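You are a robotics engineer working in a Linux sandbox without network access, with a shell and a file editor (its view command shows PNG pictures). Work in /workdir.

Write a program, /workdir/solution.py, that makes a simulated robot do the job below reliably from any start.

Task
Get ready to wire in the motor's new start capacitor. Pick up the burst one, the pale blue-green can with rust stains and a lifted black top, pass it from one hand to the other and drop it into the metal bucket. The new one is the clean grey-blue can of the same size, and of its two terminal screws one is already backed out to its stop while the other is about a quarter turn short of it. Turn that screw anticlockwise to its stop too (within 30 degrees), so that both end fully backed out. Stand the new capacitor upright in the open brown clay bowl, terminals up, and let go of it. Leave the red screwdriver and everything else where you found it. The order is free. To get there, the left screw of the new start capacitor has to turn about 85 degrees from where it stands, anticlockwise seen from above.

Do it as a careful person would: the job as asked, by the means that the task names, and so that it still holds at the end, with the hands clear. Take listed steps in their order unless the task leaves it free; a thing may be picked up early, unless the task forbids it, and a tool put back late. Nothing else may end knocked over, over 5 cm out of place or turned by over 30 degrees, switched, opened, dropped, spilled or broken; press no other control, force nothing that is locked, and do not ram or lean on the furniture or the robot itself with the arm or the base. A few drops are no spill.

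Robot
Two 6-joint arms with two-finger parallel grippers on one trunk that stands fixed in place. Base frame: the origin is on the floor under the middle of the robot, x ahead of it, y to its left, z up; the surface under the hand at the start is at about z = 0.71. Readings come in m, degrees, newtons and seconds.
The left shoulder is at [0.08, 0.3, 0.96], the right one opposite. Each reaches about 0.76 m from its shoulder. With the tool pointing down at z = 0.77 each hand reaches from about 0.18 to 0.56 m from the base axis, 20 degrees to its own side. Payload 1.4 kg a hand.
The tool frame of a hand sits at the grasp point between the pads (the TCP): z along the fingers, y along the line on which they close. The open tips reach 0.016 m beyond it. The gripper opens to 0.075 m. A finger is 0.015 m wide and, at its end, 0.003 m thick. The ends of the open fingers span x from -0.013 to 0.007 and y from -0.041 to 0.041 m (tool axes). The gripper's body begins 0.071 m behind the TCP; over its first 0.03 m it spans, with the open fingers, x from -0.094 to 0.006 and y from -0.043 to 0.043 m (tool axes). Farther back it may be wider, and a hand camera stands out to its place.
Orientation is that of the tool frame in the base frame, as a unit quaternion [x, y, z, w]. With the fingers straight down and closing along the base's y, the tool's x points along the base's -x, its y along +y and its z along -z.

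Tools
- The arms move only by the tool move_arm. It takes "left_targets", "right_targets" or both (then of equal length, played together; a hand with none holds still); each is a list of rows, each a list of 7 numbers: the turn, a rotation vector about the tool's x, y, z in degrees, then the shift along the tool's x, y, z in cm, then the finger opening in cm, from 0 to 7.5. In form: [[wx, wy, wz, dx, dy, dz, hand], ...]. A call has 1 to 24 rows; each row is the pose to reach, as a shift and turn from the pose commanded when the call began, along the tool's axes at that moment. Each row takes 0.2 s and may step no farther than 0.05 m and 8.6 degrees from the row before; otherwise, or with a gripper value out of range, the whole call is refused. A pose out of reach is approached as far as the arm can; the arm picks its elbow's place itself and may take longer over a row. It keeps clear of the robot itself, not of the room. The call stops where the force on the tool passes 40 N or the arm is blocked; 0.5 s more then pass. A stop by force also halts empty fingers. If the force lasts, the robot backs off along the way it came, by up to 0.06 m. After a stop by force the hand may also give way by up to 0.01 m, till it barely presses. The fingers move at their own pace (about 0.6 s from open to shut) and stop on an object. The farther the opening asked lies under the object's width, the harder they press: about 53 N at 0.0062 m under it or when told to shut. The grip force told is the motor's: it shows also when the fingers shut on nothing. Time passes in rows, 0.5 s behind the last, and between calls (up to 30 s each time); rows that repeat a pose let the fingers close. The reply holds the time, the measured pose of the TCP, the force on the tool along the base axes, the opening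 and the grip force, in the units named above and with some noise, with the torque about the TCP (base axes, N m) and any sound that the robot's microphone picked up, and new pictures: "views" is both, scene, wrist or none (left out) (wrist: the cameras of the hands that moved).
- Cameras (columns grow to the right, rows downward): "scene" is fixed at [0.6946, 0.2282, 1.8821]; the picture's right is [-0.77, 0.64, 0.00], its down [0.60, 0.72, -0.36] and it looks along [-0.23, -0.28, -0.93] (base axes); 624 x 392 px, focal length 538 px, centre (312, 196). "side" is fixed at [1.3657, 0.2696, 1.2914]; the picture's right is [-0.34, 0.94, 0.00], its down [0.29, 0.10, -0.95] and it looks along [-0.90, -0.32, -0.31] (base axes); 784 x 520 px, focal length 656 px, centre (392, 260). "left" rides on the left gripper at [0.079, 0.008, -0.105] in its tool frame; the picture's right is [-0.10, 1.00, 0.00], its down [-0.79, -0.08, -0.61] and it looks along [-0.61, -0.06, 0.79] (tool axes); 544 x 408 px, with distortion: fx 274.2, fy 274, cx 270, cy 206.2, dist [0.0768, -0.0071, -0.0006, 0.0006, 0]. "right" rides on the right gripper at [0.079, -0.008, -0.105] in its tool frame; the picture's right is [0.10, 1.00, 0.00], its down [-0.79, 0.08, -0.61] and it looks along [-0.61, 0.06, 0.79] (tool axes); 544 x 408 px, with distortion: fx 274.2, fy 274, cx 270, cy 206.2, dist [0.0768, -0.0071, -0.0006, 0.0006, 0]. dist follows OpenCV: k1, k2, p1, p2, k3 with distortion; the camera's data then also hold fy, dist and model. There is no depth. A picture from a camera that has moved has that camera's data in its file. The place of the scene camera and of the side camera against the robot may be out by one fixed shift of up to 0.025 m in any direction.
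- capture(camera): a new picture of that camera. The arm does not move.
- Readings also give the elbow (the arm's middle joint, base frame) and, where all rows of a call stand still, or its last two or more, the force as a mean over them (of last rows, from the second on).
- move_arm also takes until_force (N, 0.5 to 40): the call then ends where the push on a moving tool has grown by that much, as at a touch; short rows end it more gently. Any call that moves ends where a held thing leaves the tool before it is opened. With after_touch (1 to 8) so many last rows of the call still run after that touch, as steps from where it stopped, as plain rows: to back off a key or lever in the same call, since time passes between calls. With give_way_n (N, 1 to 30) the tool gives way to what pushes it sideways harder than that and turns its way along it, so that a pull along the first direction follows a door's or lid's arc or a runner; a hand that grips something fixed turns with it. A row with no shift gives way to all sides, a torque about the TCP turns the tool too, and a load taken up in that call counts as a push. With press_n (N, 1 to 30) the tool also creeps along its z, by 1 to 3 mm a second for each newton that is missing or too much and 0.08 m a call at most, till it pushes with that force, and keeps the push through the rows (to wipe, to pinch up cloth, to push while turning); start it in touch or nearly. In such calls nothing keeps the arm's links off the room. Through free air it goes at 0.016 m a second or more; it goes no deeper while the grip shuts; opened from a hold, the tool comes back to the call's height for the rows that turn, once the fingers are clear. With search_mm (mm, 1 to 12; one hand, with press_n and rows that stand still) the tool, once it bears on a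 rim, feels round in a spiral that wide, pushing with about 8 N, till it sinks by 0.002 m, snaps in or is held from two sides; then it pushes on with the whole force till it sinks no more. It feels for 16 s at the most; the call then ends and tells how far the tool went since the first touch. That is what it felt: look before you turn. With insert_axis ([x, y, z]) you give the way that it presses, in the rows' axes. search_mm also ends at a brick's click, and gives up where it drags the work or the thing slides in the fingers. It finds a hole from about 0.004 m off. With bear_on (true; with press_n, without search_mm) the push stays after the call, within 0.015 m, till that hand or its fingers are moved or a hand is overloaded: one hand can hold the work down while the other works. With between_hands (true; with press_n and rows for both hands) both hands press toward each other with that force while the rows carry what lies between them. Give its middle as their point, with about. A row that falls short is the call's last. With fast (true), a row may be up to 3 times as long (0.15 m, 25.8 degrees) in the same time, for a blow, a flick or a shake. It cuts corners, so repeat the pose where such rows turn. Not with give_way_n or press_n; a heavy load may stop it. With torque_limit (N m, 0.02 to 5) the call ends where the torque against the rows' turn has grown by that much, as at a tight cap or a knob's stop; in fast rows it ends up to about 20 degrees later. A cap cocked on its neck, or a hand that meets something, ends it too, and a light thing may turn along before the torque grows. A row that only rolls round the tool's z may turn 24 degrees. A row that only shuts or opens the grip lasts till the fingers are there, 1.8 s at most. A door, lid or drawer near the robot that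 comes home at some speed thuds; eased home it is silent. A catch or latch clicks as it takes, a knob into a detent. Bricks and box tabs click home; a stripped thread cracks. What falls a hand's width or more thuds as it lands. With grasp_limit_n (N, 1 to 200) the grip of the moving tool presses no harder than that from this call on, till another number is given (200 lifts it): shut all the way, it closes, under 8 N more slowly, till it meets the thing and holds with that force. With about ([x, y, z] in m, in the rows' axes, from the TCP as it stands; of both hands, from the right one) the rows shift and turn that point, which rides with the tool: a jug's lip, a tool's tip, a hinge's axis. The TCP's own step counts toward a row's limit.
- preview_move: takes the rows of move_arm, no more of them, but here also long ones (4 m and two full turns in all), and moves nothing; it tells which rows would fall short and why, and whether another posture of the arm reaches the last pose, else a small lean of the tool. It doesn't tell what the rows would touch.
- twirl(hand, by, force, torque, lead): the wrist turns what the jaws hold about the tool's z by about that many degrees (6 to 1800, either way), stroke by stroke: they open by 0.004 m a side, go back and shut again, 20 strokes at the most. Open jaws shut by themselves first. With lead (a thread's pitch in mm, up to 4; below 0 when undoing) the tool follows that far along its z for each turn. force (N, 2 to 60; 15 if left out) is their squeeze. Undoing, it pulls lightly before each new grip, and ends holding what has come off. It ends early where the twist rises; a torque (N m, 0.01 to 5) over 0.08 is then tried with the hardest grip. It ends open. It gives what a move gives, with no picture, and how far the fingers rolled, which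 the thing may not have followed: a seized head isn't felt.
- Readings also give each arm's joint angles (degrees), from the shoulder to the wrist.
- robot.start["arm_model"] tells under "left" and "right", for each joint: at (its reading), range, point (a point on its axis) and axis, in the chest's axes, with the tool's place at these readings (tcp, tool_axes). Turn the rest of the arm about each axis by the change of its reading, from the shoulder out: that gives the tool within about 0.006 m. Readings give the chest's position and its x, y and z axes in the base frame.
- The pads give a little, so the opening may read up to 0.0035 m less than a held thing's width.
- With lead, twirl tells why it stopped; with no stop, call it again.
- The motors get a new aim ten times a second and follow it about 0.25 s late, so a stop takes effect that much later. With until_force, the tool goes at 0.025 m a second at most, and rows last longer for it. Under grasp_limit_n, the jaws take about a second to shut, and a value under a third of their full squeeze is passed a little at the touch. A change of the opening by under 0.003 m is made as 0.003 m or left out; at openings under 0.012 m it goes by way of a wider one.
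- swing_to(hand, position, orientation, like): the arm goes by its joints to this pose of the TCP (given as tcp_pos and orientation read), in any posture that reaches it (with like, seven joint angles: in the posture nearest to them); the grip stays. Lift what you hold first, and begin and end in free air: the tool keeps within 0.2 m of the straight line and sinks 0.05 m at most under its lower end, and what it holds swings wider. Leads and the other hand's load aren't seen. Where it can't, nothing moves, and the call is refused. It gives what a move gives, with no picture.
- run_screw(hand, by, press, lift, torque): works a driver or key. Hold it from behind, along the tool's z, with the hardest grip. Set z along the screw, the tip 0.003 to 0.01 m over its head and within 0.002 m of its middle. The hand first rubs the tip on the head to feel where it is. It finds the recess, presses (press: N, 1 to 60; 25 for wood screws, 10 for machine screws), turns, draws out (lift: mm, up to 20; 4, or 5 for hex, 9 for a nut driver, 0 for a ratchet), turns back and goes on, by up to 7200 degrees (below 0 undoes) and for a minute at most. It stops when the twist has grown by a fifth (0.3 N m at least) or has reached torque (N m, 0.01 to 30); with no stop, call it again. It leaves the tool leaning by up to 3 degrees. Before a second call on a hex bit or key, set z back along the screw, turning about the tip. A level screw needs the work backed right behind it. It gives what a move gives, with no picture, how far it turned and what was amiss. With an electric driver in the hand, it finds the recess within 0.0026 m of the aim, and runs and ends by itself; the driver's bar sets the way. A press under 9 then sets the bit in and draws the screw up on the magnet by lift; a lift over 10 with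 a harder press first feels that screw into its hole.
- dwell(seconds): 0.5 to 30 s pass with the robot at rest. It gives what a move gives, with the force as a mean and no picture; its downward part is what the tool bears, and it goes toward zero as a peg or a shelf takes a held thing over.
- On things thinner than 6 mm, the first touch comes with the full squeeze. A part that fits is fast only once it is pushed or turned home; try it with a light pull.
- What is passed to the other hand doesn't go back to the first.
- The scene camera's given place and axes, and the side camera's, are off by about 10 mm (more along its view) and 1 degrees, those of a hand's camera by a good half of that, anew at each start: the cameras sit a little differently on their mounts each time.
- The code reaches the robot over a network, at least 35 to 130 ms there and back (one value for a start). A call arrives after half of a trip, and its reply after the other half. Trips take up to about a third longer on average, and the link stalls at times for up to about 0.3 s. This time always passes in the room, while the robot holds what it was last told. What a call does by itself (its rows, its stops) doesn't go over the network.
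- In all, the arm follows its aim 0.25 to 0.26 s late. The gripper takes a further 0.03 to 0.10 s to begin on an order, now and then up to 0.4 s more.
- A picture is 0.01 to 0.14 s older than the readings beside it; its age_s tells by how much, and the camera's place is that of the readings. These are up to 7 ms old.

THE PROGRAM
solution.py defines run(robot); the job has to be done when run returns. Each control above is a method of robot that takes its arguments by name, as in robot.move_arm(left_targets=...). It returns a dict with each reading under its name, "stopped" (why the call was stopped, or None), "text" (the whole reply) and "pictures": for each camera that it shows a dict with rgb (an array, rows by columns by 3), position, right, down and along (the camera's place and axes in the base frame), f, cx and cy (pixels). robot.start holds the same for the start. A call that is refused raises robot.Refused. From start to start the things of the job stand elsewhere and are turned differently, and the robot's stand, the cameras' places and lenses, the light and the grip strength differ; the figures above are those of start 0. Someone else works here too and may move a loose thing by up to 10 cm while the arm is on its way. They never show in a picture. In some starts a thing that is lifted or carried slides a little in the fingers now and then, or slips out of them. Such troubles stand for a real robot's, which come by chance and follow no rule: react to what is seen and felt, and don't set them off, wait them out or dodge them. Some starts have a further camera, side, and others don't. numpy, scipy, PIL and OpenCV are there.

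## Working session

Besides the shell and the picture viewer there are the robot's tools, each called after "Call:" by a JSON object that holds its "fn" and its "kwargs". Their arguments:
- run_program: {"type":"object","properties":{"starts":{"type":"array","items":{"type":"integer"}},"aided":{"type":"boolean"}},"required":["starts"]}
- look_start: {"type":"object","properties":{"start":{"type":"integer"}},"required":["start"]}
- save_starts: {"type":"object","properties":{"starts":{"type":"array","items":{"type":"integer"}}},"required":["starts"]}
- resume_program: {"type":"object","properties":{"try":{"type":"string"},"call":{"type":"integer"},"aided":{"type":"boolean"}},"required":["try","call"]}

Start 0 reads:
clock: 0.0
left_tcp_pos: [0.303, 0.3023, 0.8874]
left_orientation: [0.001, 1.0, 0.003, -0.004]
left_wrist_force: [-0.6, 0.7, 0.1]
left_torque: [0.05, 0.02, -0.01]
left_opening: 0.0749
left_finger_force: 0.0
left_joint angles: [-0.3, 7.6, 0.0, 118.2, 54.6, 90.3, -0.3]
left_elbow: [0.1152, 0.2999, 1.222]
right_tcp_pos: [0.397, -0.3032, 0.8844]
right_orientation: [0.0, 1.0, -0.005, -0.001]
right_wrist_force: [-0.9, -0.7, 0.2]
right_torque: [0.01, 0.0, 0.0]
right_opening: 0.0749
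right_finger_force: 0.1
right_joint angles: [-0.2, 26.8, 0.0, 93.3, 59.9, 90.6, -0.3]
right_elbow: [0.199, -0.3009, 1.1961]
chest position: [0.0001, -0.0001, 0.9601]
chest axes: [[1.0, 0.0, 0.0], [0.0, 1.0, 0.0], [0.0, 0.0, 1.0]]
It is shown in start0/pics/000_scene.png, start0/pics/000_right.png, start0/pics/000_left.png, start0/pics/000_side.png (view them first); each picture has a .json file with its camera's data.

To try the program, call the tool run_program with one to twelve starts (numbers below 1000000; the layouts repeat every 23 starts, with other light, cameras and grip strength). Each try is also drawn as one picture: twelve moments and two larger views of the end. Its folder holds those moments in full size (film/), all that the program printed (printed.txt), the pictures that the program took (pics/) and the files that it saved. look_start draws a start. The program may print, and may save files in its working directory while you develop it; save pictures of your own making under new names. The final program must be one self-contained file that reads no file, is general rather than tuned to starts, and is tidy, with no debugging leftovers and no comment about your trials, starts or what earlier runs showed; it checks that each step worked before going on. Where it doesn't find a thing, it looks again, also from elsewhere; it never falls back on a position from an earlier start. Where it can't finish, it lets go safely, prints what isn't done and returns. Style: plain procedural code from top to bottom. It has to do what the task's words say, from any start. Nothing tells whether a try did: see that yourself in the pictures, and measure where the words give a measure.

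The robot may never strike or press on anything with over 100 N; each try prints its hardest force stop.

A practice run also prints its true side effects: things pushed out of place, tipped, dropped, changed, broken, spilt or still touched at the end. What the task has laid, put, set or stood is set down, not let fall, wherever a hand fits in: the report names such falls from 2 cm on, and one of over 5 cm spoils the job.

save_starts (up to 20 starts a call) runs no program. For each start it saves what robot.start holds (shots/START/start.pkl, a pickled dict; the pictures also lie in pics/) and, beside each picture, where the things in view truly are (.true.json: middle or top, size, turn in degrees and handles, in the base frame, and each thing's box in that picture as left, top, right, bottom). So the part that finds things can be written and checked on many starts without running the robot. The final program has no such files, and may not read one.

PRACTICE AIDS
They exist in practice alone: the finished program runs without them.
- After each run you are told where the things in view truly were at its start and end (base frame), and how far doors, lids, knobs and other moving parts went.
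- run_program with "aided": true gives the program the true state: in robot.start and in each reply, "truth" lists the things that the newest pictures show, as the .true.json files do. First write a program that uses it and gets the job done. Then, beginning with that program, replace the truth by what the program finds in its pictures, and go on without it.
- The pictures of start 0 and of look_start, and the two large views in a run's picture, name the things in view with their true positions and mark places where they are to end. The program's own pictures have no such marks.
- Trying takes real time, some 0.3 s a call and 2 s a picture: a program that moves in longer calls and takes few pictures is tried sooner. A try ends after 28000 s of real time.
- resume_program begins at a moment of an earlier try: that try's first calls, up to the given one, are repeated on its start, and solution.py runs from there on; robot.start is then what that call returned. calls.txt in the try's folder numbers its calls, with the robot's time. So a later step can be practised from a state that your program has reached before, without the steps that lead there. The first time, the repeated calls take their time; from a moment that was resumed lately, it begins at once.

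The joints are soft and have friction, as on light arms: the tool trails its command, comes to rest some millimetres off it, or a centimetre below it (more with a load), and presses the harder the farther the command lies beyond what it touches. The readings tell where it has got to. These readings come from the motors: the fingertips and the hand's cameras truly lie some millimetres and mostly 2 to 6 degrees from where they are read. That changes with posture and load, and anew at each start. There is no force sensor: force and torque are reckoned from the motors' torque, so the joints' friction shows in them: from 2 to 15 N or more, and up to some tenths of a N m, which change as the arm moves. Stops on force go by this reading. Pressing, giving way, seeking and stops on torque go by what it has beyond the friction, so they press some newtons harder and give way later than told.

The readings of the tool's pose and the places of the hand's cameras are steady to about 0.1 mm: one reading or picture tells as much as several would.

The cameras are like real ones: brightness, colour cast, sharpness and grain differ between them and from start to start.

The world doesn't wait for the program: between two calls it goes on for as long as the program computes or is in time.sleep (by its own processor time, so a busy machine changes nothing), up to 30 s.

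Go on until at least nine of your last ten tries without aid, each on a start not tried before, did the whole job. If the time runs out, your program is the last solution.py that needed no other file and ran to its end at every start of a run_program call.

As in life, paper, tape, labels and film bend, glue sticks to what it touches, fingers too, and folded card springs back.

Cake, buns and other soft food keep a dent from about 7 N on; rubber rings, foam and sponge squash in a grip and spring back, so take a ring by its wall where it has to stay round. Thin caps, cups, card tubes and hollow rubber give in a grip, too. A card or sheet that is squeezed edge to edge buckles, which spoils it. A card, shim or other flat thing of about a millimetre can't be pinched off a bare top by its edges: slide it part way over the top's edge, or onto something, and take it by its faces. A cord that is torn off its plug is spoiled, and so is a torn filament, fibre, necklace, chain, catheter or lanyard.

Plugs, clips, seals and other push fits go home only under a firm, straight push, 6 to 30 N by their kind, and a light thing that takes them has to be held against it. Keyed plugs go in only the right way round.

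```bash
cd /workdir; ls -laR . | head -50; cat start0/pics/*.json; python3 -c "import cv2, scipy, numpy; print(cv2.__version__, scipy.__version__, numpy.__version__)"; nproc; free -g; pip list 2>/dev/null
```

```text
.:
total 16
drwxr-xr-x  4 agent agent 4096 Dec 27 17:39 .
drwxr-xr-x 22 root  root  4096 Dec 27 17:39 ..
drwxr-xr-x  2 agent agent 4096 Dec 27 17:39 pics
drwxr-xr-x  3 agent agent 4096 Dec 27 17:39 start0

./pics:
total 8
drwxr-xr-x 2 agent agent 4096 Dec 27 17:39 .
drwxr-xr-x 4 agent agent 4096 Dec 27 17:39 ..

./start0:
total 12
drwxr-xr-x 3 agent agent 4096 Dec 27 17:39 .
drwxr-xr-x 4 agent agent 4096 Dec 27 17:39 ..
drwxr-xr-x 2 agent agent 4096 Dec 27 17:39 pics

./start0/pics:
total 1640
drwxr-xr-x 2 agent agent   4096 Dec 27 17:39 .
drwxr-xr-x 3 agent agent   4096 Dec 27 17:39 ..
-rw-r--r-- 1 agent agent    278 Jan  1  1970 000_left.json
-rw-r--r-- 1 agent agent 268278 Jan  1  1970 000_left.png
-rw-r--r-- 1 agent agent    275 Jan  1  1970 000_right.json
-rw-r--r-- 1 agent agent 313847 Jan  1  1970 000_right.png
-rw-r--r-- 1 agent agent    195 Jan  1  1970 000_scene.json
-rw-r--r-- 1 agent agent 402808 Jan  1  1970 000_scene.png
-rw-r--r-- 1 agent agent    196 Jan  1  1970 000_side.json
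-rw-r--r-- 1 agent agent 660281 Jan  1  1970 000_side.png
{"position": [0.2248, 0.3099, 0.9928], "right": [0.0982, 0.9951, 0.0059], "down": [0.7914, -0.0816, 0.6059], "along": [0.6034, -0.0548, -0.7955], "f": 274.2, "cx": 270.0, "cy": 206.2, "fy": 274.0, "dist": [0.0768, -0.0071, -0.0006, 0.0006, 0], "model": "radial", "age_s": 0.029}{"position": [0.3177, -0.3099, 0.9892], "right": [-0.0981, 0.9952, -0.0086], "down": [0.788, 0.0829, 0.61], "along": [0.6078, 0.053, -0.7923], "f": 274.2, "cx": 270.0, "cy": 206.2, "fy": 274.0, "dist": [0.0768, -0.0071, -0.0006, 0.0006, 0], "model": "radial", "age_s": 0.034}{"position": [0.6946, 0.2282, 1.8821], "right": [-0.7684, 0.64, 0.0], "down": [0.596, 0.7156, -0.3643], "along": [-0.2331, -0.2799, -0.9313], "f": 538.5, "cx": 312.0, "cy": 196.0, "age_s": 0.096}{"position": [1.3657, 0.2696, 1.2914], "right": [-0.3381, 0.9411, 0.0], "down": [0.2874, 0.1033, -0.9522], "along": [-0.8961, -0.322, -0.3054], "f": 655.6, "cx": 392.0, "cy": 260.0, "age_s": 0.04}4.12.0 1.16.1 2.3.5
2
               total        used        free      shared  buff/cache   available
Mem:               3           0           3           0           0           3
Swap:              0           0           0
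```

View /workdir/start0/pics/000_scene.png

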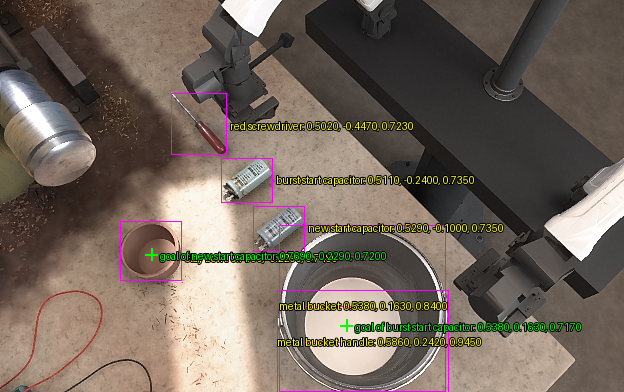

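View /workdir/start0/pics/000_right.png

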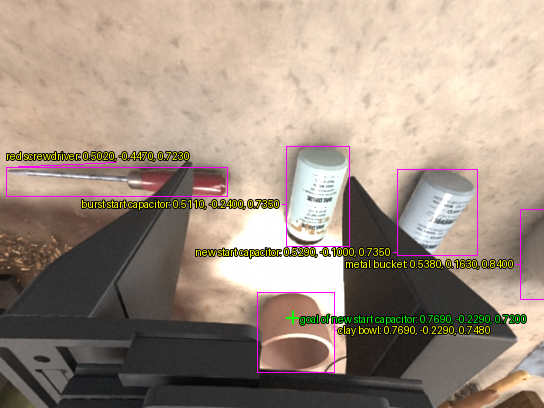

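View /workdir/start0/pics/000_left.png

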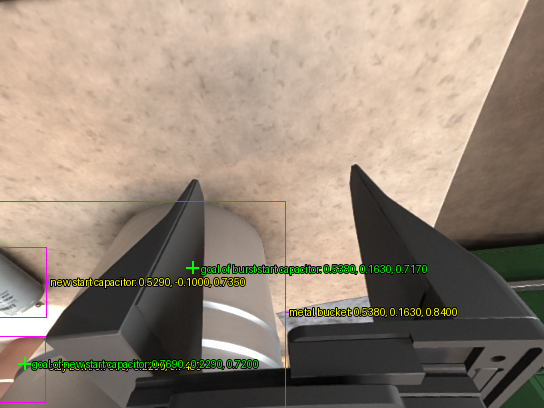

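View /workdir/start0/pics/000_side.png

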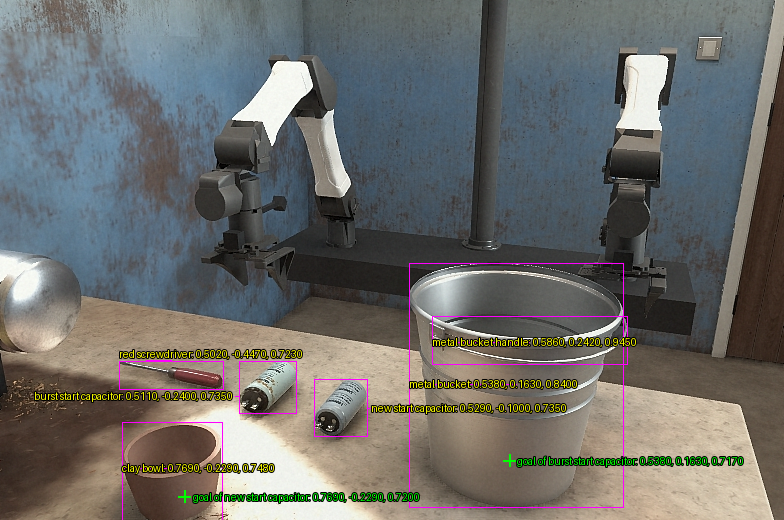

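Call:
{"fn": "save_starts", "kwargs": {"starts": [0,1,2,3,4,5,6,7,8,9,10,11,12,13,14,15,16,17,18,19]}}

```text
shots/0: start.pkl, pics/000_scene.true.json, pics/000_right.true.json, pics/000_left.true.json, pics/000_side.true.json
shots/1: start.pkl, pics/000_scene.true.json, pics/000_right.true.json, pics/000_left.true.json, pics/000_side.true.json
shots/2: start.pkl, pics/000_scene.true.json, pics/000_right.true.json, pics/000_left.true.json, pics/000_side.true.json
shots/3: start.pkl, pics/000_scene.true.json, pics/000_right.true.json, pics/000_left.true.json, pics/000_side.true.json
shots/4: start.pkl, pics/000_scene.true.json, pics/000_right.true.json, pics/000_left.true.json, pics/000_side.true.json
shots/5: start.pkl, pics/000_scene.true.json, pics/000_right.true.json, pics/000_left.true.json, pics/000_side.true.json
shots/6: start.pkl, pics/000_scene.true.json, pics/000_right.true.json, pics/000_left.true.json, pics/000_side.true.json
shots/7: start.pkl, pics/000_scene.true.json, pics/000_right.true.json, pics/000_left.true.json, pics/000_side.true.json
shots/8: start.pkl, pics/000_scene.true.json, pics/000_right.true.json, pics/000_left.true.json, pics/000_side.true.json
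shots/9: start.pkl, pics/000_scene.true.json, pics/000_right.true.json, pics/000_left.true.json, pics/000_side.true.json
shots/10: start.pkl, pics/000_scene.true.json, pics/000_right.true.json, pics/000_left.true.json, pics/000_side.true.json
shots/11: start.pkl, pics/000_scene.true.json, pics/000_right.true.json, pics/000_left.true.json, pics/000_side.true.json
shots/12: start.pkl, pics/000_scene.true.json, pics/000_right.true.json, pics/000_left.true.json, pics/000_side.true.json
shots/13: start.pkl, pics/000_scene.true.json, pics/000_right.true.json, pics/000_left.true.json, pics/000_side.true.json
shots/14: start.pkl, pics/000_scene.true.json, pics/000_right.true.json, pics/000_left.true.json, pics/000_side.true.json
shots/15: start.pkl, pics/000_scene.true.json, pics/000_right.true.json, pics/000_left.true.json, pics/000_side.true.json
shots/16: start.pkl, pics/000_scene.true.json, pics/000_right.true.json, pics/000_left.true.json, pics/000_side.true.json
shots/17: start.pkl, pics/000_scene.true.json, pics/000_right.true.json, pics/000_left.true.json, pics/000_side.true.json
shots/18: start.pkl, pics/000_scene.true.json, pics/000_right.true.json, pics/000_left.true.json, pics/000_side.true.json
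shots/19: start.pkl, pics/000_scene.true.json, pics/000_right.true.json, pics/000_left.true.json, pics/000_side.true.json
```

```bash
cd /workdir; ls -R . | head -60
```

```text
.:
pics
shots
start0

./pics:

./shots:
0
1
10
11
12
13
14
15
16
17
18
19
2
3
4
5
6
7
8
9

./shots/0:
pics
start.pkl

./shots/0/pics:
000_left.json
000_left.png
000_left.true.json
000_right.json
000_right.png
000_right.true.json
000_scene.json
000_scene.png
000_scene.true.json
000_side.json
000_side.png
000_side.true.json

./shots/1:
pics
start.pkl

./shots/1/pics:
000_left.json
000_left.png
000_left.true.json
000_right.json
000_right.png
000_right.true.json
000_scene.json
000_scene.png
```

```bash
cd /workdir; cat shots/0/pics/000_scene.true.json; echo; python3 -c "
import pickle,pprint
s=pickle.load(open('shots/0/start.pkl','rb'))
for k,v in s.items():
    if k=='pictures':
        for c,p in v.items(): print(c,{a:(b if a!='rgb' else b.shape) for a,b in p.items()})
    else: print(k, ':'); pprint.pprint(v,width=200)
"
```

```text
{"time_s": 0.0, "things": [{"name": "burst start capacitor", "centre": [0.511, -0.24, 0.735], "size": [0.05, 0.049, 0.122], "yaw": -90.0, "tilt": 90, "foot_top_z": [0.71, 0.759], "box": [221, 158, 272, 202]}, {"name": "metal bucket", "centre": [0.538, 0.163, 0.84], "size": [0.28, 0.276, 0.26], "yaw": 149.0, "tilt": 0, "foot_top_z": [0.71, 0.97], "box": [279, 225, 445, 391]}, {"name": "new start capacitor", "centre": [0.529, -0.1, 0.735], "size": [0.05, 0.049, 0.118], "yaw": -90.0, "tilt": 90, "foot_top_z": [0.71, 0.759], "box": [253, 206, 304, 251]}, {"name": "clay bowl", "centre": [0.769, -0.229, 0.748], "size": [0.124, 0.121, 0.076], "yaw": 94.0, "tilt": 0, "foot_top_z": [0.71, 0.786], "box": [120, 221, 181, 280]}, {"name": "red screwdriver", "centre": [0.502, -0.447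, 0.723], "size": [0.026, 0.026, 0.218], "yaw": -90.0, "tilt": 90, "foot_top_z": [0.71, 0.736], "box": [171, 93, 226, 154]}, {"name": "metal bucket handle", "centre": [0.586, 0.242, 0.945], "handles": [[0.613, 0.288, 0.942]], "moves": "turns", "axis": [-0.86, 0.52, 0.0], "pivot": [0.538, 0.163, 0.95], "now": 93.0, "shut_open": [93.0, -93.0], "box": [277, 290, 448, 392]}]}
stopped :
None
text :
('clock: 0.0\n'
 'left_tcp_pos: [0.303, 0.3023, 0.8874]\n'
 'left_orientation: [0.001, 1.0, 0.003, -0.004]\n'
 'left_wrist_force: [-0.6, 0.7, 0.1]\n'
 'left_torque: [0.05, 0.02, -0.01]\n'
 'left_opening: 0.0749\n'
 'left_finger_force: 0.0\n'
 'left_joint angles: [-0.3, 7.6, 0.0, 118.2, 54.6, 90.3, -0.3]\n'
 'left_elbow: [0.1152, 0.2999, 1.222]\n'
 'right_tcp_pos: [0.397, -0.3032, 0.8844]\n'
 'right_orientation: [0.0, 1.0, -0.005, -0.001]\n'
 'right_wrist_force: [-0.9, -0.7, 0.2]\n'
 'right_torque: [0.01, 0.0, 0.0]\n'
 'right_opening: 0.0749\n'
 'right_finger_force: 0.1\n'
 'right_joint angles: [-0.2, 26.8, 0.0, 93.3, 59.9, 90.6, -0.3]\n'
 'right_elbow: [0.199, -0.3009, 1.1961]\n'
 'chest position: [0.0001, -0.0001, 0.9601]\n'
 'chest axes: [[1.0, 0.0, 0.0], [0.0, 1.0, 0.0], [0.0, 0.0, 1.0]]')
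clock :
0.0
left_tcp_pos :
[0.303, 0.3023, 0.8874]
left_orientation :
[0.001, 1.0, 0.003, -0.004]
left_wrist_force :
[-0.6, 0.7, 0.1]
left_torque :
[0.05, 0.02, -0.01]
left_opening :
0.0749
left_finger_force :
0.0
left_joint angles :
[-0.3, 7.6, 0.0, 118.2, 54.6, 90.3, -0.3]
left_elbow :
[0.1152, 0.2999, 1.222]
right_tcp_pos :
[0.397, -0.3032, 0.8844]
right_orientation :
[0.0, 1.0, -0.005, -0.001]
right_wrist_force :
[-0.9, -0.7, 0.2]
right_torque :
[0.01, 0.0, 0.0]
right_opening :
0.0749
right_finger_force :
0.1
right_joint angles :
[-0.2, 26.8, 0.0, 93.3, 59.9, 90.6, -0.3]
right_elbow :
[0.199, -0.3009, 1.1961]
chest position :
[0.0001, -0.0001, 0.9601]
chest axes :
[[1.0, 0.0, 0.0], [0.0, 1.0, 0.0], [0.0, 0.0, 1.0]]
scene {'position': array([0.6946, 0.2282, 1.8821]), 'right': array([-0.7684,  0.64  ,  0.    ]), 'down': array([ 0.596 ,  0.7156, -0.3643]), 'along': array([-0.2331, -0.2799, -0.9313]), 'f': 538.5, 'cx': 312.0, 'cy': 196.0, 'age_s': 0.096, 'rgb': (392, 624, 3)}
right {'position': array([ 0.3177, -0.3099,  0.9892]), 'right': array([-0.0981,  0.9952, -0.0086]), 'down': array([0.788 , 0.0829, 0.61  ]), 'along': array([ 0.6078,  0.053 , -0.7923]), 'f': 274.2, 'cx': 270.0, 'cy': 206.2, 'fy': 274.0, 'dist': array([ 0.0768, -0.0071, -0.0006,  0.0006,  0.    ]), 'model': 'radial', 'age_s': 0.034, 'rgb': (408, 544, 3)}
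left {'position': array([0.2248, 0.3099, 0.9928]), 'right': array([0.0982, 0.9951, 0.0059]), 'down': array([ 0.7914, -0.0816,  0.6059]), 'along': array([ 0.6034, -0.0548, -0.7955]), 'f': 274.2, 'cx': 270.0, 'cy': 206.2, 'fy': 274.0, 'dist': array([ 0.0768, -0.0071, -0.0006,  0.0006,  0.    ]), 'model': 'radial', 'age_s': 0.029, 'rgb': (408, 544, 3)}
side {'position': array([1.3657, 0.2696, 1.2914]), 'right': array([-0.3381,  0.9411,  0.    ]), 'down': array([ 0.2874,  0.1033, -0.9522]), 'along': array([-0.8961, -0.322 , -0.3054]), 'f': 655.6, 'cx': 392.0, 'cy': 260.0, 'age_s': 0.04, 'rgb': (520, 784, 3)}
arm_model :
{'left': {'at': [-0.25, 7.56, 0.0, 118.18, 54.63, 90.34, -0.31],
          'axis': [[0.0, 0.0, -1.0], [-0.0044, 1.0, 0.0], [0.0, 0.0, 0.0], [-0.0044, 1.0, 0.0], [-0.0044, 1.0, 0.0], [1.0, 0.0044, -0.0066], [0.0066, -0.0059, 1.0]],
          'point': [[0.06, 0.3, -0.0409], [0.08, 0.3001, 0.0], [0.08, 0.3001, 0.0], [0.1147, 0.3002, 0.2617], [0.3486, 0.3012, 0.1673], [0.3876, 0.3014, 0.093], [0.3479, 0.3015, 0.058]],
          'range': [[-148.0, 173.0], [-88.0, 118.0], [0.0, 0.0], [2.0, 175.0], [-88.0, 88.0], [2.0, 178.0], [-118.0, 118.0]],
          'slides': [False, False, False, False, False, False, False],
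          'tcp': [0.3031, 0.3023, -0.0727],
          'tool_axes': [[-1.0, 0.0009, 0.0066], [0.001, 1.0, 0.0059], [-0.0066, 0.0059, -1.0]]},
 'right': {'at': [-0.24, 26.84, 0.0, 93.31, 59.91, 90.55, -0.26],
           'axis': [[0.0, 0.0, 1.0], [0.0042, 1.0, 0.0], [0.0, 0.0, 0.0], [0.0042, 1.0, 0.0], [0.0042, 1.0, 0.0], [-1.0, 0.0042, 0.001], [-0.001, -0.0096, -1.0]],
           'point': [[0.06, -0.3, -0.0409], [0.08, -0.3001, 0.0], [0.08, -0.3001, 0.0], [0.1992, -0.3006, 0.2356], [0.4412, -0.3016, 0.1644], [0.4806, -0.3017, 0.0904], [0.4411, -0.3019, 0.0551]],
           'range': [[-148.0, 173.0], [-88.0, 118.0], [0.0, 0.0], [2.0, 175.0], [-88.0, 88.0], [2.0, 178.0], [-118.0, 118.0]],
           'slides': [False, False, False, False, False, False, False],
           'tcp': [0.3969, -0.3032, -0.0758],
           'tool_axes': [[-1.0, -0.0003, 0.001], [-0.0003, 1.0, -0.0097], [-0.001, -0.0096, -1.0]]}}
```

Call:
{"fn": "save_starts", "kwargs": {"starts": [20,21,22,23,24,25,26,27,28,29,30,31,32,33,34,35,36,37,38,39]}}

```text
shots/20: start.pkl, pics/000_scene.true.json, pics/000_right.true.json, pics/000_left.true.json, pics/000_side.true.json
shots/21: start.pkl, pics/000_scene.true.json, pics/000_right.true.json, pics/000_left.true.json, pics/000_side.true.json
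shots/22: start.pkl, pics/000_scene.true.json, pics/000_right.true.json, pics/000_left.true.json, pics/000_side.true.json
shots/23: start.pkl, pics/000_scene.true.json, pics/000_right.true.json, pics/000_left.true.json, pics/000_side.true.json
shots/24: start.pkl, pics/000_scene.true.json, pics/000_right.true.json, pics/000_left.true.json, pics/000_side.true.json
shots/25: start.pkl, pics/000_scene.true.json, pics/000_right.true.json, pics/000_left.true.json, pics/000_side.true.json
shots/26: start.pkl, pics/000_scene.true.json, pics/000_right.true.json, pics/000_left.true.json, pics/000_side.true.json
shots/27: start.pkl, pics/000_scene.true.json, pics/000_right.true.json, pics/000_left.true.json, pics/000_side.true.json
shots/28: start.pkl, pics/000_scene.true.json, pics/000_right.true.json, pics/000_left.true.json, pics/000_side.true.json
shots/29: start.pkl, pics/000_scene.true.json, pics/000_right.true.json, pics/000_left.true.json, pics/000_side.true.json
shots/30: start.pkl, pics/000_scene.true.json, pics/000_right.true.json, pics/000_left.true.json, pics/000_side.true.json
shots/31: start.pkl, pics/000_scene.true.json, pics/000_right.true.json, pics/000_left.true.json, pics/000_side.true.json
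shots/32: start.pkl, pics/000_scene.true.json, pics/000_right.true.json, pics/000_left.true.json, pics/000_side.true.json
shots/33: start.pkl, pics/000_scene.true.json, pics/000_right.true.json, pics/000_left.true.json, pics/000_side.true.json
shots/34: start.pkl, pics/000_scene.true.json, pics/000_right.true.json, pics/000_left.true.json, pics/000_side.true.json
shots/35: start.pkl, pics/000_scene.true.json, pics/000_right.true.json, pics/000_left.true.json, pics/000_side.true.json
shots/36: start.pkl, pics/000_scene.true.json, pics/000_right.true.json, pics/000_left.true.json, pics/000_side.true.json
shots/37: start.pkl, pics/000_scene.true.json, pics/000_right.true.json, pics/000_left.true.json, pics/000_side.true.json
shots/38: start.pkl, pics/000_scene.true.json, pics/000_right.true.json, pics/000_left.true.json, pics/000_side.true.json
shots/39: start.pkl, pics/000_scene.true.json, pics/000_right.true.json, pics/000_left.true.json, pics/000_side.true.json
```

```bash
cd /workdir; mkdir -p dev; cat > dev/summ.py <<'E'
import pickle,json,glob
import numpy as np
for i in range(40):
    s=pickle.load(open(f'shots/{i}/start.pkl','rb'))
    th={}
    for f in glob.glob(f'shots/{i}/pics/*.true.json'):
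        for t in json.load(open(f))['things']: th[t['name']]=t
    o=f"{i:2d} "
    for n in ['burst start capacitor','new start capacitor','clay bowl','metal bucket','red screwdriver']:
        t=th.get(n)
        o+=f"{n[:5]} {t['centre']} y{t['yaw']:.0f} t{t['tilt']} | " if t else 'none | '
    print(o)
    print('     ',[k for k in th if k not in ['burst start capacitor','new start capacitor','clay bowl','metal bucket','red screwdriver','metal bucket handle']],th['burst start capacitor']['size'],th['clay bowl']['size'],th['metal bucket']['size'],th['clay bowl']['foot_top_z'], s['left_tcp_pos'],s['right_tcp_pos'],s['chest position'], s['pictures']['scene']['position'],s['pictures']['scene']['f'], s['pictures']['scene']['rgb'].shape, s['pictures']['right']['f'],list(s['pictures']))
E
python3 dev/summ.py
```

```text
 0 burst [0.511, -0.24, 0.735] y-90 t90 | new s [0.529, -0.1, 0.735] y-90 t90 | clay  [0.769, -0.229, 0.748] y94 t0 | metal [0.538, 0.163, 0.84] y149 t0 | red s [0.502, -0.447, 0.723] y-90 t90 | 
      [] [0.05, 0.049, 0.122] [0.124, 0.121, 0.076] [0.28, 0.276, 0.26] [0.71, 0.786] [0.303, 0.3023, 0.8874] [0.397, -0.3032, 0.8844] [0.0001, -0.0001, 0.9601] [0.6946 0.2282 1.8821] 538.5 (392, 624, 3) 274.2 ['scene', 'right', 'left', 'side']
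 1 burst [0.511, -0.19, 0.735] y-90 t90 | new s [0.529, -0.05, 0.735] y-90 t90 | clay  [0.775, -0.154, 0.748] y-62 t0 | metal [0.654, 0.366, 0.841] y28 t0 | red s [0.502, -0.397, 0.723] y-90 t90 | 
      ['left screw of the new start capacitor', 'right screw of the new start capacitor'] [0.05, 0.049, 0.122] [0.124, 0.121, 0.076] [0.28, 0.276, 0.26] [0.71, 0.786] [0.3981, 0.2998, 0.8854] [0.397, -0.3032, 0.8844] [0.0002, 0.0, 0.9601] [0.3323 0.0418 1.924 ] 394.1 (392, 624, 3) 274.2 ['scene', 'right', 'left', 'side']
 2 burst [0.511, -0.14, 0.735] y-90 t90 | new s [0.529, 0.0, 0.735] y-90 t90 | clay  [0.77, -0.095, 0.748] y135 t0 | metal [0.567, 0.432, 0.84] y-130 t0 | red s [0.502, -0.347, 0.723] y-90 t90 | 
      ['left screw of the burst start capacitor', 'right screw of the new start capacitor'] [0.05, 0.049, 0.122] [0.124, 0.121, 0.076] [0.28, 0.276, 0.26] [0.71, 0.786] [0.3062, 0.301, 0.886] [0.3978, -0.3003, 0.8852] [0.0, -0.0, 0.9598] [ 0.3732 -0.0056  1.909 ] 351.8 (392, 624, 3) 274.2 ['scene', 'right', 'left', 'side']
 3 burst [0.511, -0.24, 0.735] y-90 t90 | new s [0.529, -0.1, 0.735] y-90 t90 | clay  [0.732, -0.254, 0.748] y-147 t0 | metal [0.46, 0.212, 0.84] y-154 t0 | red s [0.502, -0.447, 0.723] y-90 t90 | 
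      [] [0.05, 0.049, 0.122] [0.124, 0.121, 0.076] [0.28, 0.276, 0.26] [0.71, 0.786] [0.3888, 0.2215, 0.8858] [0.3974, -0.301, 0.8843] [-0.0, 0.0001, 0.96] [ 0.6502 -0.2738  1.8966] 313.1 (392, 624, 3) 274.2 ['scene', 'right', 'left', 'side']
 4 burst [0.511, -0.14, 0.735] y-90 t90 | new s [0.529, 0.0, 0.735] y-90 t90 | clay  [0.735, -0.14, 0.748] y171 t0 | metal [0.473, 0.268, 0.84] y69 t0 | red s [0.502, -0.347, 0.723] y-90 t90 | 
      ['right screw of the new start capacitor'] [0.05, 0.049, 0.122] [0.124, 0.121, 0.076] [0.28, 0.276, 0.26] [0.71, 0.786] [0.3981, 0.2995, 0.885] [0.3953, -0.3028, 0.8844] [0.0, 0.0, 0.96] [0.3304 0.0153 1.8736] 507.0 (392, 624, 3) 274.2 ['scene', 'right', 'left', 'side']
 5 burst [0.511, -0.24, 0.735] y-90 t90 | new s [0.529, -0.1, 0.735] y-90 t90 | clay  [0.726, -0.142, 0.748] y19 t0 | metal [0.702, 0.129, 0.84] y161 t0 | red s [0.502, -0.447, 0.723] y-90 t90 | 
      [] [0.05, 0.049, 0.122] [0.124, 0.121, 0.076] [0.28, 0.276, 0.26] [0.71, 0.786] [0.3972, 0.2983, 0.8852] [0.398, -0.3007, 0.8842] [0.0, 0.0, 0.9601] [ 0.7033 -0.2144  1.7856] 402.3 (392, 624, 3) 274.2 ['scene', 'right', 'left', 'side']
 6 burst [0.511, -0.24, 0.735] y-90 t90 | new s [0.529, -0.1, 0.735] y-90 t90 | clay  [0.725, -0.048, 0.748] y139 t0 | metal [0.6, 0.248, 0.84] y112 t0 | red s [0.502, -0.447, 0.723] y-90 t90 | 
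      [] [0.05, 0.049, 0.122] [0.124, 0.121, 0.076] [0.28, 0.276, 0.26] [0.71, 0.786] [0.3025, 0.302, 0.8899] [0.3985, -0.3002, 0.8856] [0.0, 0.0001, 0.9598] [ 0.6909 -0.1261  1.8108] 363.5 (392, 624, 3) 274.2 ['scene', 'right', 'left', 'side']
 7 burst [0.511, -0.19, 0.735] y-90 t90 | new s [0.529, -0.05, 0.735] y-90 t90 | clay  [0.7, -0.213, 0.748] y18 t0 | metal [0.605, 0.174, 0.84] y22 t0 | red s [0.502, -0.397, 0.723] y-90 t90 | 
      ['right screw of the new start capacitor'] [0.05, 0.049, 0.122] [0.124, 0.121, 0.076] [0.28, 0.276, 0.26] [0.71, 0.786] [0.306, 0.3018, 0.8866] [0.3997, -0.2998, 0.8858] [-0.0, 0.0001, 0.9599] [ 0.2543 -0.0414  1.8545] 487.7 (392, 624, 3) 274.2 ['scene', 'right', 'left', 'side']
 8 burst [0.511, -0.19, 0.735] y-90 t90 | new s [0.529, -0.05, 0.735] y-90 t90 | clay  [0.755, -0.16, 0.748] y144 t0 | metal [0.585, 0.342, 0.84] y155 t0 | red s [0.502, -0.397, 0.723] y-90 t90 | 
      ['right screw of the new start capacitor'] [0.05, 0.049, 0.122] [0.124, 0.121, 0.076] [0.28, 0.276, 0.26] [0.71, 0.786] [0.3067, 0.3003, 0.8852] [0.3963, -0.2996, 0.8844] [-0.0, 0.0, 0.9603] [0.4428 0.0277 1.9376] 383.0 (392, 624, 3) 274.2 ['scene', 'right', 'left', 'side']
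 9 burst [0.511, -0.24, 0.735] y-90 t90 | new s [0.529, -0.1, 0.735] y-90 t90 | clay  [0.665, -0.224, 0.748] y3 t0 | metal [0.631, 0.252, 0.84] y8 t0 | red s [0.502, -0.447, 0.723] y-90 t90 | 
      ['left screw of the new start capacitor'] [0.05, 0.049, 0.122] [0.124, 0.121, 0.076] [0.28, 0.276, 0.26] [0.71, 0.786] [0.3066, 0.2999, 0.8848] [0.3965, -0.3005, 0.8843] [0.0001, -0.0, 0.96] [ 0.6536 -0.2243  1.8345] 352.6 (392, 624, 3) 274.2 ['scene', 'right', 'left', 'side']
10 burst [0.511, -0.24, 0.735] y-90 t90 | new s [0.529, -0.1, 0.735] y-90 t90 | clay  [0.766, -0.047, 0.748] y-64 t0 | metal [0.492, 0.245, 0.84] y-176 t0 | red s [0.502, -0.447, 0.723] y-90 t90 | 
      [] [0.05, 0.049, 0.122] [0.124, 0.121, 0.076] [0.28, 0.276, 0.26] [0.71, 0.786] [0.2389, 0.4616, 1.0343] [0.3971, -0.3005, 0.8842] [0.0002, 0.0, 0.9601] [0.7762 0.1114 1.8807] 412.3 (392, 624, 3) 274.2 ['scene', 'right', 'left', 'side']
11 burst [0.511, -0.24, 0.735] y-90 t90 | new s [0.529, -0.1, 0.735] y-90 t90 | clay  [0.768, -0.043, 0.748] y-40 t0 | metal [0.498, 0.185, 0.84] y1 t0 | red s [0.502, -0.447, 0.723] y-90 t90 | 
      [] [0.05, 0.049, 0.122] [0.124, 0.121, 0.076] [0.28, 0.276, 0.26] [0.71, 0.786] [0.3776, 0.4087, 0.8851] [0.3981, -0.2977, 0.8842] [0.0, -0.0001, 0.9601] [0.3845 0.2069 1.8212] 426.7 (392, 624, 3) 274.2 ['scene', 'right', 'left', 'side']
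12 burst [0.511, -0.19, 0.735] y-90 t90 | new s [0.529, -0.05, 0.735] y-90 t90 | clay  [0.706, -0.119, 0.748] y35 t0 | metal [0.625, 0.312, 0.84] y-148 t0 | red s [0.502, -0.397, 0.723] y-90 t90 | 
      ['left screw of the burst start capacitor', 'right screw of the new start capacitor'] [0.05, 0.049, 0.122] [0.124, 0.121, 0.076] [0.28, 0.276, 0.26] [0.71, 0.786] [0.3068, 0.3007, 0.8846] [0.3941, -0.2969, 0.8842] [0.0, -0.0, 0.96] [ 0.5239 -0.0316  1.8807] 432.9 (392, 624, 3) 274.2 ['scene', 'right', 'left', 'side']
13 burst [0.511, -0.14, 0.735] y-90 t90 | new s [0.529, 0.0, 0.735] y-90 t90 | clay  [0.725, 0.023, 0.748] y-135 t0 | metal [0.549, 0.393, 0.84] y-132 t0 | red s [0.502, -0.347, 0.723] y-90 t90 | 
      ['right screw of the new start capacitor'] [0.05, 0.049, 0.122] [0.124, 0.121, 0.076] [0.28, 0.276, 0.26] [0.71, 0.786] [0.3064, 0.3004, 0.8854] [0.3987, -0.3011, 0.8845] [-0.0001, -0.0001, 0.9599] [0.536  0.3219 1.8933] 412.9 (392, 624, 3) 274.2 ['scene', 'right', 'left', 'side']
14 burst [0.511, -0.19, 0.735] y-90 t90 | new s [0.529, -0.05, 0.735] y-90 t90 | clay  [0.707, -0.148, 0.748] y94 t0 | metal [0.627, 0.158, 0.84] y85 t0 | red s [0.502, -0.397, 0.723] y-90 t90 | 
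      ['left screw of the new start capacitor', 'right screw of the new start capacitor'] [0.05, 0.049, 0.122] [0.124, 0.121, 0.076] [0.28, 0.276, 0.26] [0.71, 0.786] [0.3979, 0.3004, 0.8852] [0.3973, -0.3005, 0.8843] [-0.0001, 0.0, 0.9599] [ 0.2707 -0.0063  1.801 ] 485.7 (392, 624, 3) 274.2 ['scene', 'right', 'left', 'side']
15 burst [0.511, -0.19, 0.735] y-90 t90 | new s [0.529, -0.05, 0.735] y-90 t90 | clay  [0.716, -0.214, 0.748] y-113 t0 | metal [0.628, 0.308, 0.84] y159 t0 | red s [0.502, -0.397, 0.723] y-90 t90 | 
      ['right screw of the new start capacitor'] [0.05, 0.049, 0.122] [0.124, 0.121, 0.076] [0.28, 0.276, 0.26] [0.71, 0.786] [0.3075, 0.2989, 0.8853] [0.3982, -0.303, 0.8846] [0.0001, -0.0002, 0.9599] [ 0.8414 -0.0191  1.8909] 410.4 (392, 624, 3) 274.2 ['scene', 'right', 'left', 'side']
16 burst [0.511, -0.19, 0.735] y-90 t90 | new s [0.529, -0.05, 0.735] y-90 t90 | clay  [0.792, -0.096, 0.748] y-119 t0 | metal [0.623, 0.352, 0.84] y119 t0 | red s [0.502, -0.397, 0.723] y-90 t90 | 
      ['right screw of the new start capacitor'] [0.05, 0.049, 0.122] [0.124, 0.121, 0.076] [0.28, 0.276, 0.26] [0.71, 0.786] [0.306, 0.3004, 0.8849] [0.3972, -0.3008, 0.8845] [0.0001, -0.0, 0.9599] [ 0.3038 -0.127   1.8449] 339.9 (392, 624, 3) 274.2 ['scene', 'right', 'left', 'side']
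17 burst [0.561, -0.24, 0.735] y-90 t90 | new s [0.579, -0.1, 0.735] y-90 t90 | clay  [0.818, -0.227, 0.748] y56 t0 | metal [0.612, 0.209, 0.84] y-41 t0 | red s [0.552, -0.447, 0.723] y-90 t90 | 
      [] [0.05, 0.049, 0.122] [0.124, 0.121, 0.076] [0.28, 0.276, 0.26] [0.71, 0.786] [0.3089, 0.3025, 0.8863] [0.3989, -0.3007, 0.8845] [0.0002, -0.0001, 0.96] [0.5224 0.3684 1.8888] 433.6 (392, 624, 3) 274.2 ['scene', 'right', 'left', 'side']
18 burst [0.511, -0.24, 0.735] y-90 t90 | new s [0.529, -0.1, 0.735] y-90 t90 | clay  [0.749, -0.026, 0.748] y128 t0 | metal [0.454, 0.213, 0.84] y141 t0 | red s [0.502, -0.447, 0.723] y-90 t90 | 
      [] [0.05, 0.049, 0.122] [0.124, 0.121, 0.076] [0.28, 0.276, 0.26] [0.71, 0.786] [0.3926, 0.2193, 0.894] [0.3954, -0.2978, 0.8841] [-0.0001, -0.0001, 0.9601] [0.6807 0.2279 1.8365] 513.3 (392, 624, 3) 274.2 ['scene', 'right', 'left', 'side']
19 burst [0.511, -0.19, 0.735] y-90 t90 | new s [0.529, -0.05, 0.735] y-90 t90 | clay  [0.744, -0.051, 0.748] y-5 t0 | metal [0.64, 0.282, 0.84] y-178 t0 | red s [0.502, -0.397, 0.723] y-90 t90 | 
      ['right screw of the new start capacitor'] [0.05, 0.049, 0.122] [0.124, 0.121, 0.076] [0.28, 0.276, 0.26] [0.71, 0.786] [0.3039, 0.3008, 0.886] [0.3962, -0.2977, 0.8841] [-0.0, 0.0001, 0.96] [0.4105 0.0983 1.8254] 519.1 (392, 624, 3) 274.2 ['scene', 'right', 'left', 'side']
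20 burst [0.561, -0.24, 0.735] y-90 t90 | new s [0.579, -0.1, 0.735] y-90 t90 | clay  [0.721, -0.288, 0.748] y25 t0 | metal [0.585, 0.188, 0.84] y-5 t0 | red s [0.552, -0.447, 0.723] y-90 t90 | 
      [] [0.05, 0.049, 0.122] [0.124, 0.121, 0.076] [0.28, 0.276, 0.26] [0.71, 0.786] [0.3067, 0.3011, 0.8849] [0.3985, -0.303, 0.8847] [0.0002, 0.0002, 0.9601] [ 0.3459 -0.172   1.8809] 462.9 (392, 624, 3) 274.2 ['scene', 'right', 'left', 'side']
21 burst [0.561, -0.14, 0.735] y-90 t90 | new s [0.579, 0.0, 0.735] y-90 t90 | clay  [0.796, -0.159, 0.748] y-162 t0 | metal [0.571, 0.396, 0.84] y-176 t0 | red s [0.552, -0.347, 0.723] y-90 t90 | 
      [] [0.05, 0.049, 0.122] [0.124, 0.121, 0.076] [0.28, 0.276, 0.26] [0.71, 0.786] [0.3026, 0.3027, 0.8907] [0.3971, -0.2999, 0.8846] [0.0001, 0.0002, 0.9601] [0.4203 0.3267 1.9029] 360.4 (392, 624, 3) 274.2 ['scene', 'right', 'left', 'side']
22 burst [0.561, -0.19, 0.735] y-90 t90 | new s [0.579, -0.05, 0.735] y-90 t90 | clay  [0.785, -0.061, 0.748] y27 t0 | metal [0.569, 0.337, 0.84] y-28 t0 | red s [0.552, -0.397, 0.723] y-90 t90 | 
      [] [0.05, 0.049, 0.122] [0.124, 0.121, 0.076] [0.28, 0.276, 0.26] [0.71, 0.786] [0.3064, 0.3022, 0.8848] [0.397, -0.3009, 0.8843] [-0.0001, 0.0001, 0.9601] [0.5669 0.3445 1.869 ] 408.3 (392, 624, 3) 274.2 ['scene', 'right', 'left', 'side']
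23 burst [0.511, -0.24, 0.735] y-90 t90 | new s [0.529, -0.1, 0.735] y-90 t90 | clay  [0.769, -0.229, 0.748] y94 t0 | metal [0.538, 0.163, 0.84] y149 t0 | red s [0.502, -0.447, 0.723] y-90 t90 | 
      [] [0.05, 0.049, 0.122] [0.124, 0.121, 0.076] [0.28, 0.276, 0.26] [0.71, 0.786] [0.303, 0.2983, 0.8899] [0.3972, -0.3007, 0.8844] [-0.0001, 0.0, 0.9603] [0.2821 0.1411 1.873 ] 429.7 (392, 624, 3) 274.2 ['scene', 'right', 'left', 'side']
24 burst [0.511, -0.19, 0.735] y-90 t90 | new s [0.529, -0.05, 0.735] y-90 t90 | clay  [0.775, -0.154, 0.748] y-62 t0 | metal [0.654, 0.366, 0.841] y28 t0 | red s [0.502, -0.397, 0.723] y-90 t90 | 
      ['left screw of the new start capacitor', 'right screw of the new start capacitor'] [0.05, 0.049, 0.122] [0.124, 0.121, 0.076] [0.28, 0.276, 0.26] [0.71, 0.786] [0.3973, 0.3002, 0.8855] [0.3971, -0.2982, 0.8845] [-0.0001, -0.0, 0.9598] [0.5726 0.2484 1.9481] 340.5 (392, 624, 3) 274.2 ['scene', 'right', 'left', 'side']
25 burst [0.511, -0.14, 0.735] y-90 t90 | new s [0.529, 0.0, 0.735] y-90 t90 | clay  [0.77, -0.095, 0.748] y135 t0 | metal [0.567, 0.432, 0.84] y-130 t0 | red s [0.502, -0.347, 0.723] y-90 t90 | 
      ['left screw of the burst start capacitor', 'right screw of the new start capacitor'] [0.05, 0.049, 0.122] [0.124, 0.121, 0.076] [0.28, 0.276, 0.26] [0.71, 0.786] [0.3055, 0.2982, 0.8842] [0.3972, -0.2992, 0.884] [-0.0001, -0.0, 0.96] [0.3223 0.1406 1.9135] 467.6 (392, 624, 3) 274.2 ['scene', 'right', 'left', 'side']
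26 burst [0.511, -0.24, 0.735] y-90 t90 | new s [0.529, -0.1, 0.735] y-90 t90 | clay  [0.732, -0.254, 0.748] y-147 t0 | metal [0.46, 0.212, 0.84] y-154 t0 | red s [0.502, -0.447, 0.723] y-90 t90 | 
      [] [0.05, 0.049, 0.122] [0.124, 0.121, 0.076] [0.28, 0.276, 0.26] [0.71, 0.786] [0.388, 0.221, 0.8857] [0.397, -0.2976, 0.8842] [0.0, -0.0001, 0.96] [ 0.651  -0.2155  1.9144] 316.1 (392, 624, 3) 274.2 ['scene', 'right', 'left', 'side']
27 burst [0.511, -0.14, 0.735] y-90 t90 | new s [0.529, 0.0, 0.735] y-90 t90 | clay  [0.735, -0.14, 0.748] y171 t0 | metal [0.473, 0.268, 0.84] y69 t0 | red s [0.502, -0.347, 0.723] y-90 t90 | 
      ['right screw of the new start capacitor'] [0.05, 0.049, 0.122] [0.124, 0.121, 0.076] [0.28, 0.276, 0.26] [0.71, 0.786] [0.399, 0.2979, 0.8859] [0.3947, -0.3028, 0.8845] [-0.0, -0.0, 0.9598] [0.6423 0.2842 1.8592] 538.5 (392, 624, 3) 274.2 ['scene', 'right', 'left', 'side']
28 burst [0.511, -0.24, 0.735] y-90 t90 | new s [0.529, -0.1, 0.735] y-90 t90 | clay  [0.726, -0.142, 0.748] y19 t0 | metal [0.702, 0.129, 0.84] y161 t0 | red s [0.502, -0.447, 0.723] y-90 t90 | 
      [] [0.05, 0.049, 0.122] [0.124, 0.121, 0.076] [0.28, 0.276, 0.26] [0.71, 0.786] [0.3975, 0.2986, 0.8858] [0.398, -0.3006, 0.8844] [-0.0, 0.0, 0.9599] [0.8504 0.0369 1.7744] 445.7 (392, 624, 3) 274.2 ['scene', 'right', 'left', 'side']
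29 burst [0.511, -0.24, 0.735] y-90 t90 | new s [0.529, -0.1, 0.735] y-90 t90 | clay  [0.725, -0.048, 0.748] y139 t0 | metal [0.6, 0.248, 0.84] y112 t0 | red s [0.502, -0.447, 0.723] y-90 t90 | 
      [] [0.05, 0.049, 0.122] [0.124, 0.121, 0.076] [0.28, 0.276, 0.26] [0.71, 0.786] [0.3027, 0.2999, 0.8931] [0.3981, -0.3025, 0.8846] [-0.0001, -0.0002, 0.9601] [ 0.4721 -0.0121  1.8421] 370.0 (392, 624, 3) 274.2 ['scene', 'right', 'left', 'side']
30 burst [0.511, -0.19, 0.735] y-90 t90 | new s [0.529, -0.05, 0.735] y-90 t90 | clay  [0.7, -0.213, 0.748] y18 t0 | metal [0.605, 0.174, 0.84] y22 t0 | red s [0.502, -0.397, 0.723] y-90 t90 | 
      ['right screw of the new start capacitor'] [0.05, 0.049, 0.122] [0.124, 0.121, 0.076] [0.28, 0.276, 0.26] [0.71, 0.786] [0.3057, 0.3002, 0.8849] [0.3992, -0.2995, 0.8846] [0.0001, 0.0, 0.9599] [ 0.5409 -0.0302  1.896 ] 437.4 (392, 624, 3) 274.2 ['scene', 'right', 'left', 'side']
31 burst [0.511, -0.19, 0.735] y-90 t90 | new s [0.529, -0.05, 0.735] y-90 t90 | clay  [0.755, -0.16, 0.748] y144 t0 | metal [0.585, 0.342, 0.84] y155 t0 | red s [0.502, -0.397, 0.723] y-90 t90 | 
      ['right screw of the new start capacitor'] [0.05, 0.049, 0.122] [0.124, 0.121, 0.076] [0.28, 0.276, 0.26] [0.71, 0.786] [0.3066, 0.3002, 0.8844] [0.3952, -0.2978, 0.8838] [0.0001, 0.0, 0.9599] [ 0.5708 -0.1336  1.9141] 346.4 (392, 624, 3) 274.2 ['scene', 'right', 'left', 'side']
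32 burst [0.511, -0.24, 0.735] y-90 t90 | new s [0.529, -0.1, 0.735] y-90 t90 | clay  [0.665, -0.224, 0.748] y3 t0 | metal [0.631, 0.252, 0.84] y8 t0 | red s [0.502, -0.447, 0.723] y-90 t90 | 
      [] [0.05, 0.049, 0.122] [0.124, 0.121, 0.076] [0.28, 0.276, 0.26] [0.71, 0.786] [0.3066, 0.2999, 0.8842] [0.3964, -0.3005, 0.8842] [-0.0, 0.0, 0.9599] [0.4466 0.259  1.8632] 403.8 (392, 624, 3) 274.2 ['scene', 'right', 'left', 'side']
33 burst [0.511, -0.24, 0.735] y-90 t90 | new s [0.529, -0.1, 0.735] y-90 t90 | clay  [0.766, -0.047, 0.748] y-64 t0 | metal [0.492, 0.245, 0.84] y-176 t0 | red s [0.502, -0.447, 0.723] y-90 t90 | 
      [] [0.05, 0.049, 0.122] [0.124, 0.121, 0.076] [0.28, 0.276, 0.26] [0.71, 0.786] [0.2392, 0.4611, 1.0342] [0.397, -0.3005, 0.8845] [-0.0001, 0.0002, 0.9599] [0.4931 0.0128 1.9081] 333.3 (392, 624, 3) 274.2 ['scene', 'right', 'left', 'side']
34 burst [0.511, -0.24, 0.735] y-90 t90 | new s [0.529, -0.1, 0.735] y-90 t90 | clay  [0.768, -0.043, 0.748] y-40 t0 | metal [0.498, 0.185, 0.84] y1 t0 | red s [0.502, -0.447, 0.723] y-90 t90 | 
      [] [0.05, 0.049, 0.122] [0.124, 0.121, 0.076] [0.28, 0.276, 0.26] [0.71, 0.786] [0.3786, 0.4064, 0.8865] [0.3982, -0.301, 0.8846] [0.0001, -0.0, 0.96] [ 0.3573 -0.0179  1.8246] 475.7 (392, 624, 3) 274.2 ['scene', 'right', 'left', 'side']
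35 burst [0.511, -0.19, 0.735] y-90 t90 | new s [0.529, -0.05, 0.735] y-90 t90 | clay  [0.706, -0.119, 0.748] y35 t0 | metal [0.625, 0.312, 0.84] y-148 t0 | red s [0.502, -0.397, 0.723] y-90 t90 | 
      ['right screw of the new start capacitor'] [0.05, 0.049, 0.122] [0.124, 0.121, 0.076] [0.28, 0.276, 0.26] [0.71, 0.786] [0.307, 0.2999, 0.8848] [0.394, -0.3032, 0.8846] [0.0, -0.0001, 0.9601] [0.679  0.1226 1.8762] 490.8 (392, 624, 3) 274.2 ['scene', 'right', 'left', 'side']
36 burst [0.511, -0.14, 0.735] y-90 t90 | new s [0.529, 0.0, 0.735] y-90 t90 | clay  [0.725, 0.023, 0.748] y-135 t0 | metal [0.549, 0.393, 0.84] y-132 t0 | red s [0.502, -0.347, 0.723] y-90 t90 | 
      ['right screw of the new start capacitor'] [0.05, 0.049, 0.122] [0.124, 0.121, 0.076] [0.28, 0.276, 0.26] [0.71, 0.786] [0.3062, 0.298, 0.8856] [0.3988, -0.303, 0.8844] [-0.0001, 0.0001, 0.9601] [0.7578 0.3752 1.8513] 536.5 (392, 624, 3) 274.2 ['scene', 'right', 'left', 'side']
37 burst [0.511, -0.19, 0.735] y-90 t90 | new s [0.529, -0.05, 0.735] y-90 t90 | clay  [0.707, -0.148, 0.748] y94 t0 | metal [0.627, 0.158, 0.84] y85 t0 | red s [0.502, -0.397, 0.723] y-90 t90 | 
      ['left screw of the new start capacitor', 'right screw of the new start capacitor'] [0.05, 0.049, 0.122] [0.124, 0.121, 0.076] [0.28, 0.276, 0.26] [0.71, 0.786] [0.398, 0.3002, 0.8868] [0.3979, -0.2999, 0.8854] [-0.0, -0.0002, 0.9601] [0.5546 0.1903 1.8156] 538.5 (392, 624, 3) 274.2 ['scene', 'right', 'left', 'side']
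38 burst [0.511, -0.19, 0.735] y-90 t90 | new s [0.529, -0.05, 0.735] y-90 t90 | clay  [0.716, -0.214, 0.748] y-113 t0 | metal [0.628, 0.308, 0.84] y159 t0 | red s [0.502, -0.397, 0.723] y-90 t90 | 
      [] [0.05, 0.049, 0.122] [0.124, 0.121, 0.076] [0.28, 0.276, 0.26] [0.71, 0.786] [0.3071, 0.3001, 0.8855] [0.3985, -0.2975, 0.8846] [0.0001, -0.0001, 0.9599] [0.5746 0.3129 1.9272] 449.4 (392, 624, 3) 274.2 ['scene', 'right', 'left', 'side']
39 burst [0.511, -0.19, 0.735] y-90 t90 | new s [0.529, -0.05, 0.735] y-90 t90 | clay  [0.792, -0.096, 0.748] y-119 t0 | metal [0.623, 0.352, 0.84] y119 t0 | red s [0.502, -0.397, 0.723] y-90 t90 | 
      ['right screw of the new start capacitor'] [0.05, 0.049, 0.122] [0.124, 0.121, 0.076] [0.28, 0.276, 0.26] [0.71, 0.786] [0.306, 0.3004, 0.8848] [0.3968, -0.3007, 0.8844] [0.0001, -0.0002, 0.9601] [0.2382 0.0717 1.8571] 424.7 (392, 624, 3) 274.2 ['scene', 'right', 'left', 'side']
```

```bash
cd /workdir; cat > dev/mont.py <<'E'
import pickle,sys,cv2,numpy as np
cam=sys.argv[1]; ids=[int(a) for a in sys.argv[3:]]
ims=[]
for i in ids:
    s=pickle.load(open(f'shots/{i}/start.pkl','rb'))
    im=s['pictures'][cam]['rgb'][:,:,::-1].copy()
    im=cv2.resize(im,(624,int(624*im.shape[0]/im.shape[1])))
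    cv2.putText(im,str(i),(5,25),0,0.8,(0,255,255),2)
    ims.append(im)
h=max(i.shape[0] for i in ims)
ims=[cv2.copyMakeBorder(i,0,h-i.shape[0],0,0,0) for i in ims]
while len(ims)%3: ims.append(ims[0]*0)
cv2.imwrite(sys.argv[2],np.vstack([np.hstack(ims[k:k+3]) for k in range(0,len(ims),3)]))
E
python3 dev/mont.py scene dev/m1.png 0 1 2 3 4 5 6 7 8 9 10 11; python3 dev/mont.py scene dev/m2.png 12 13 14 15 16 17 18 19 20 21 22 23
```

```text
(no output)
```

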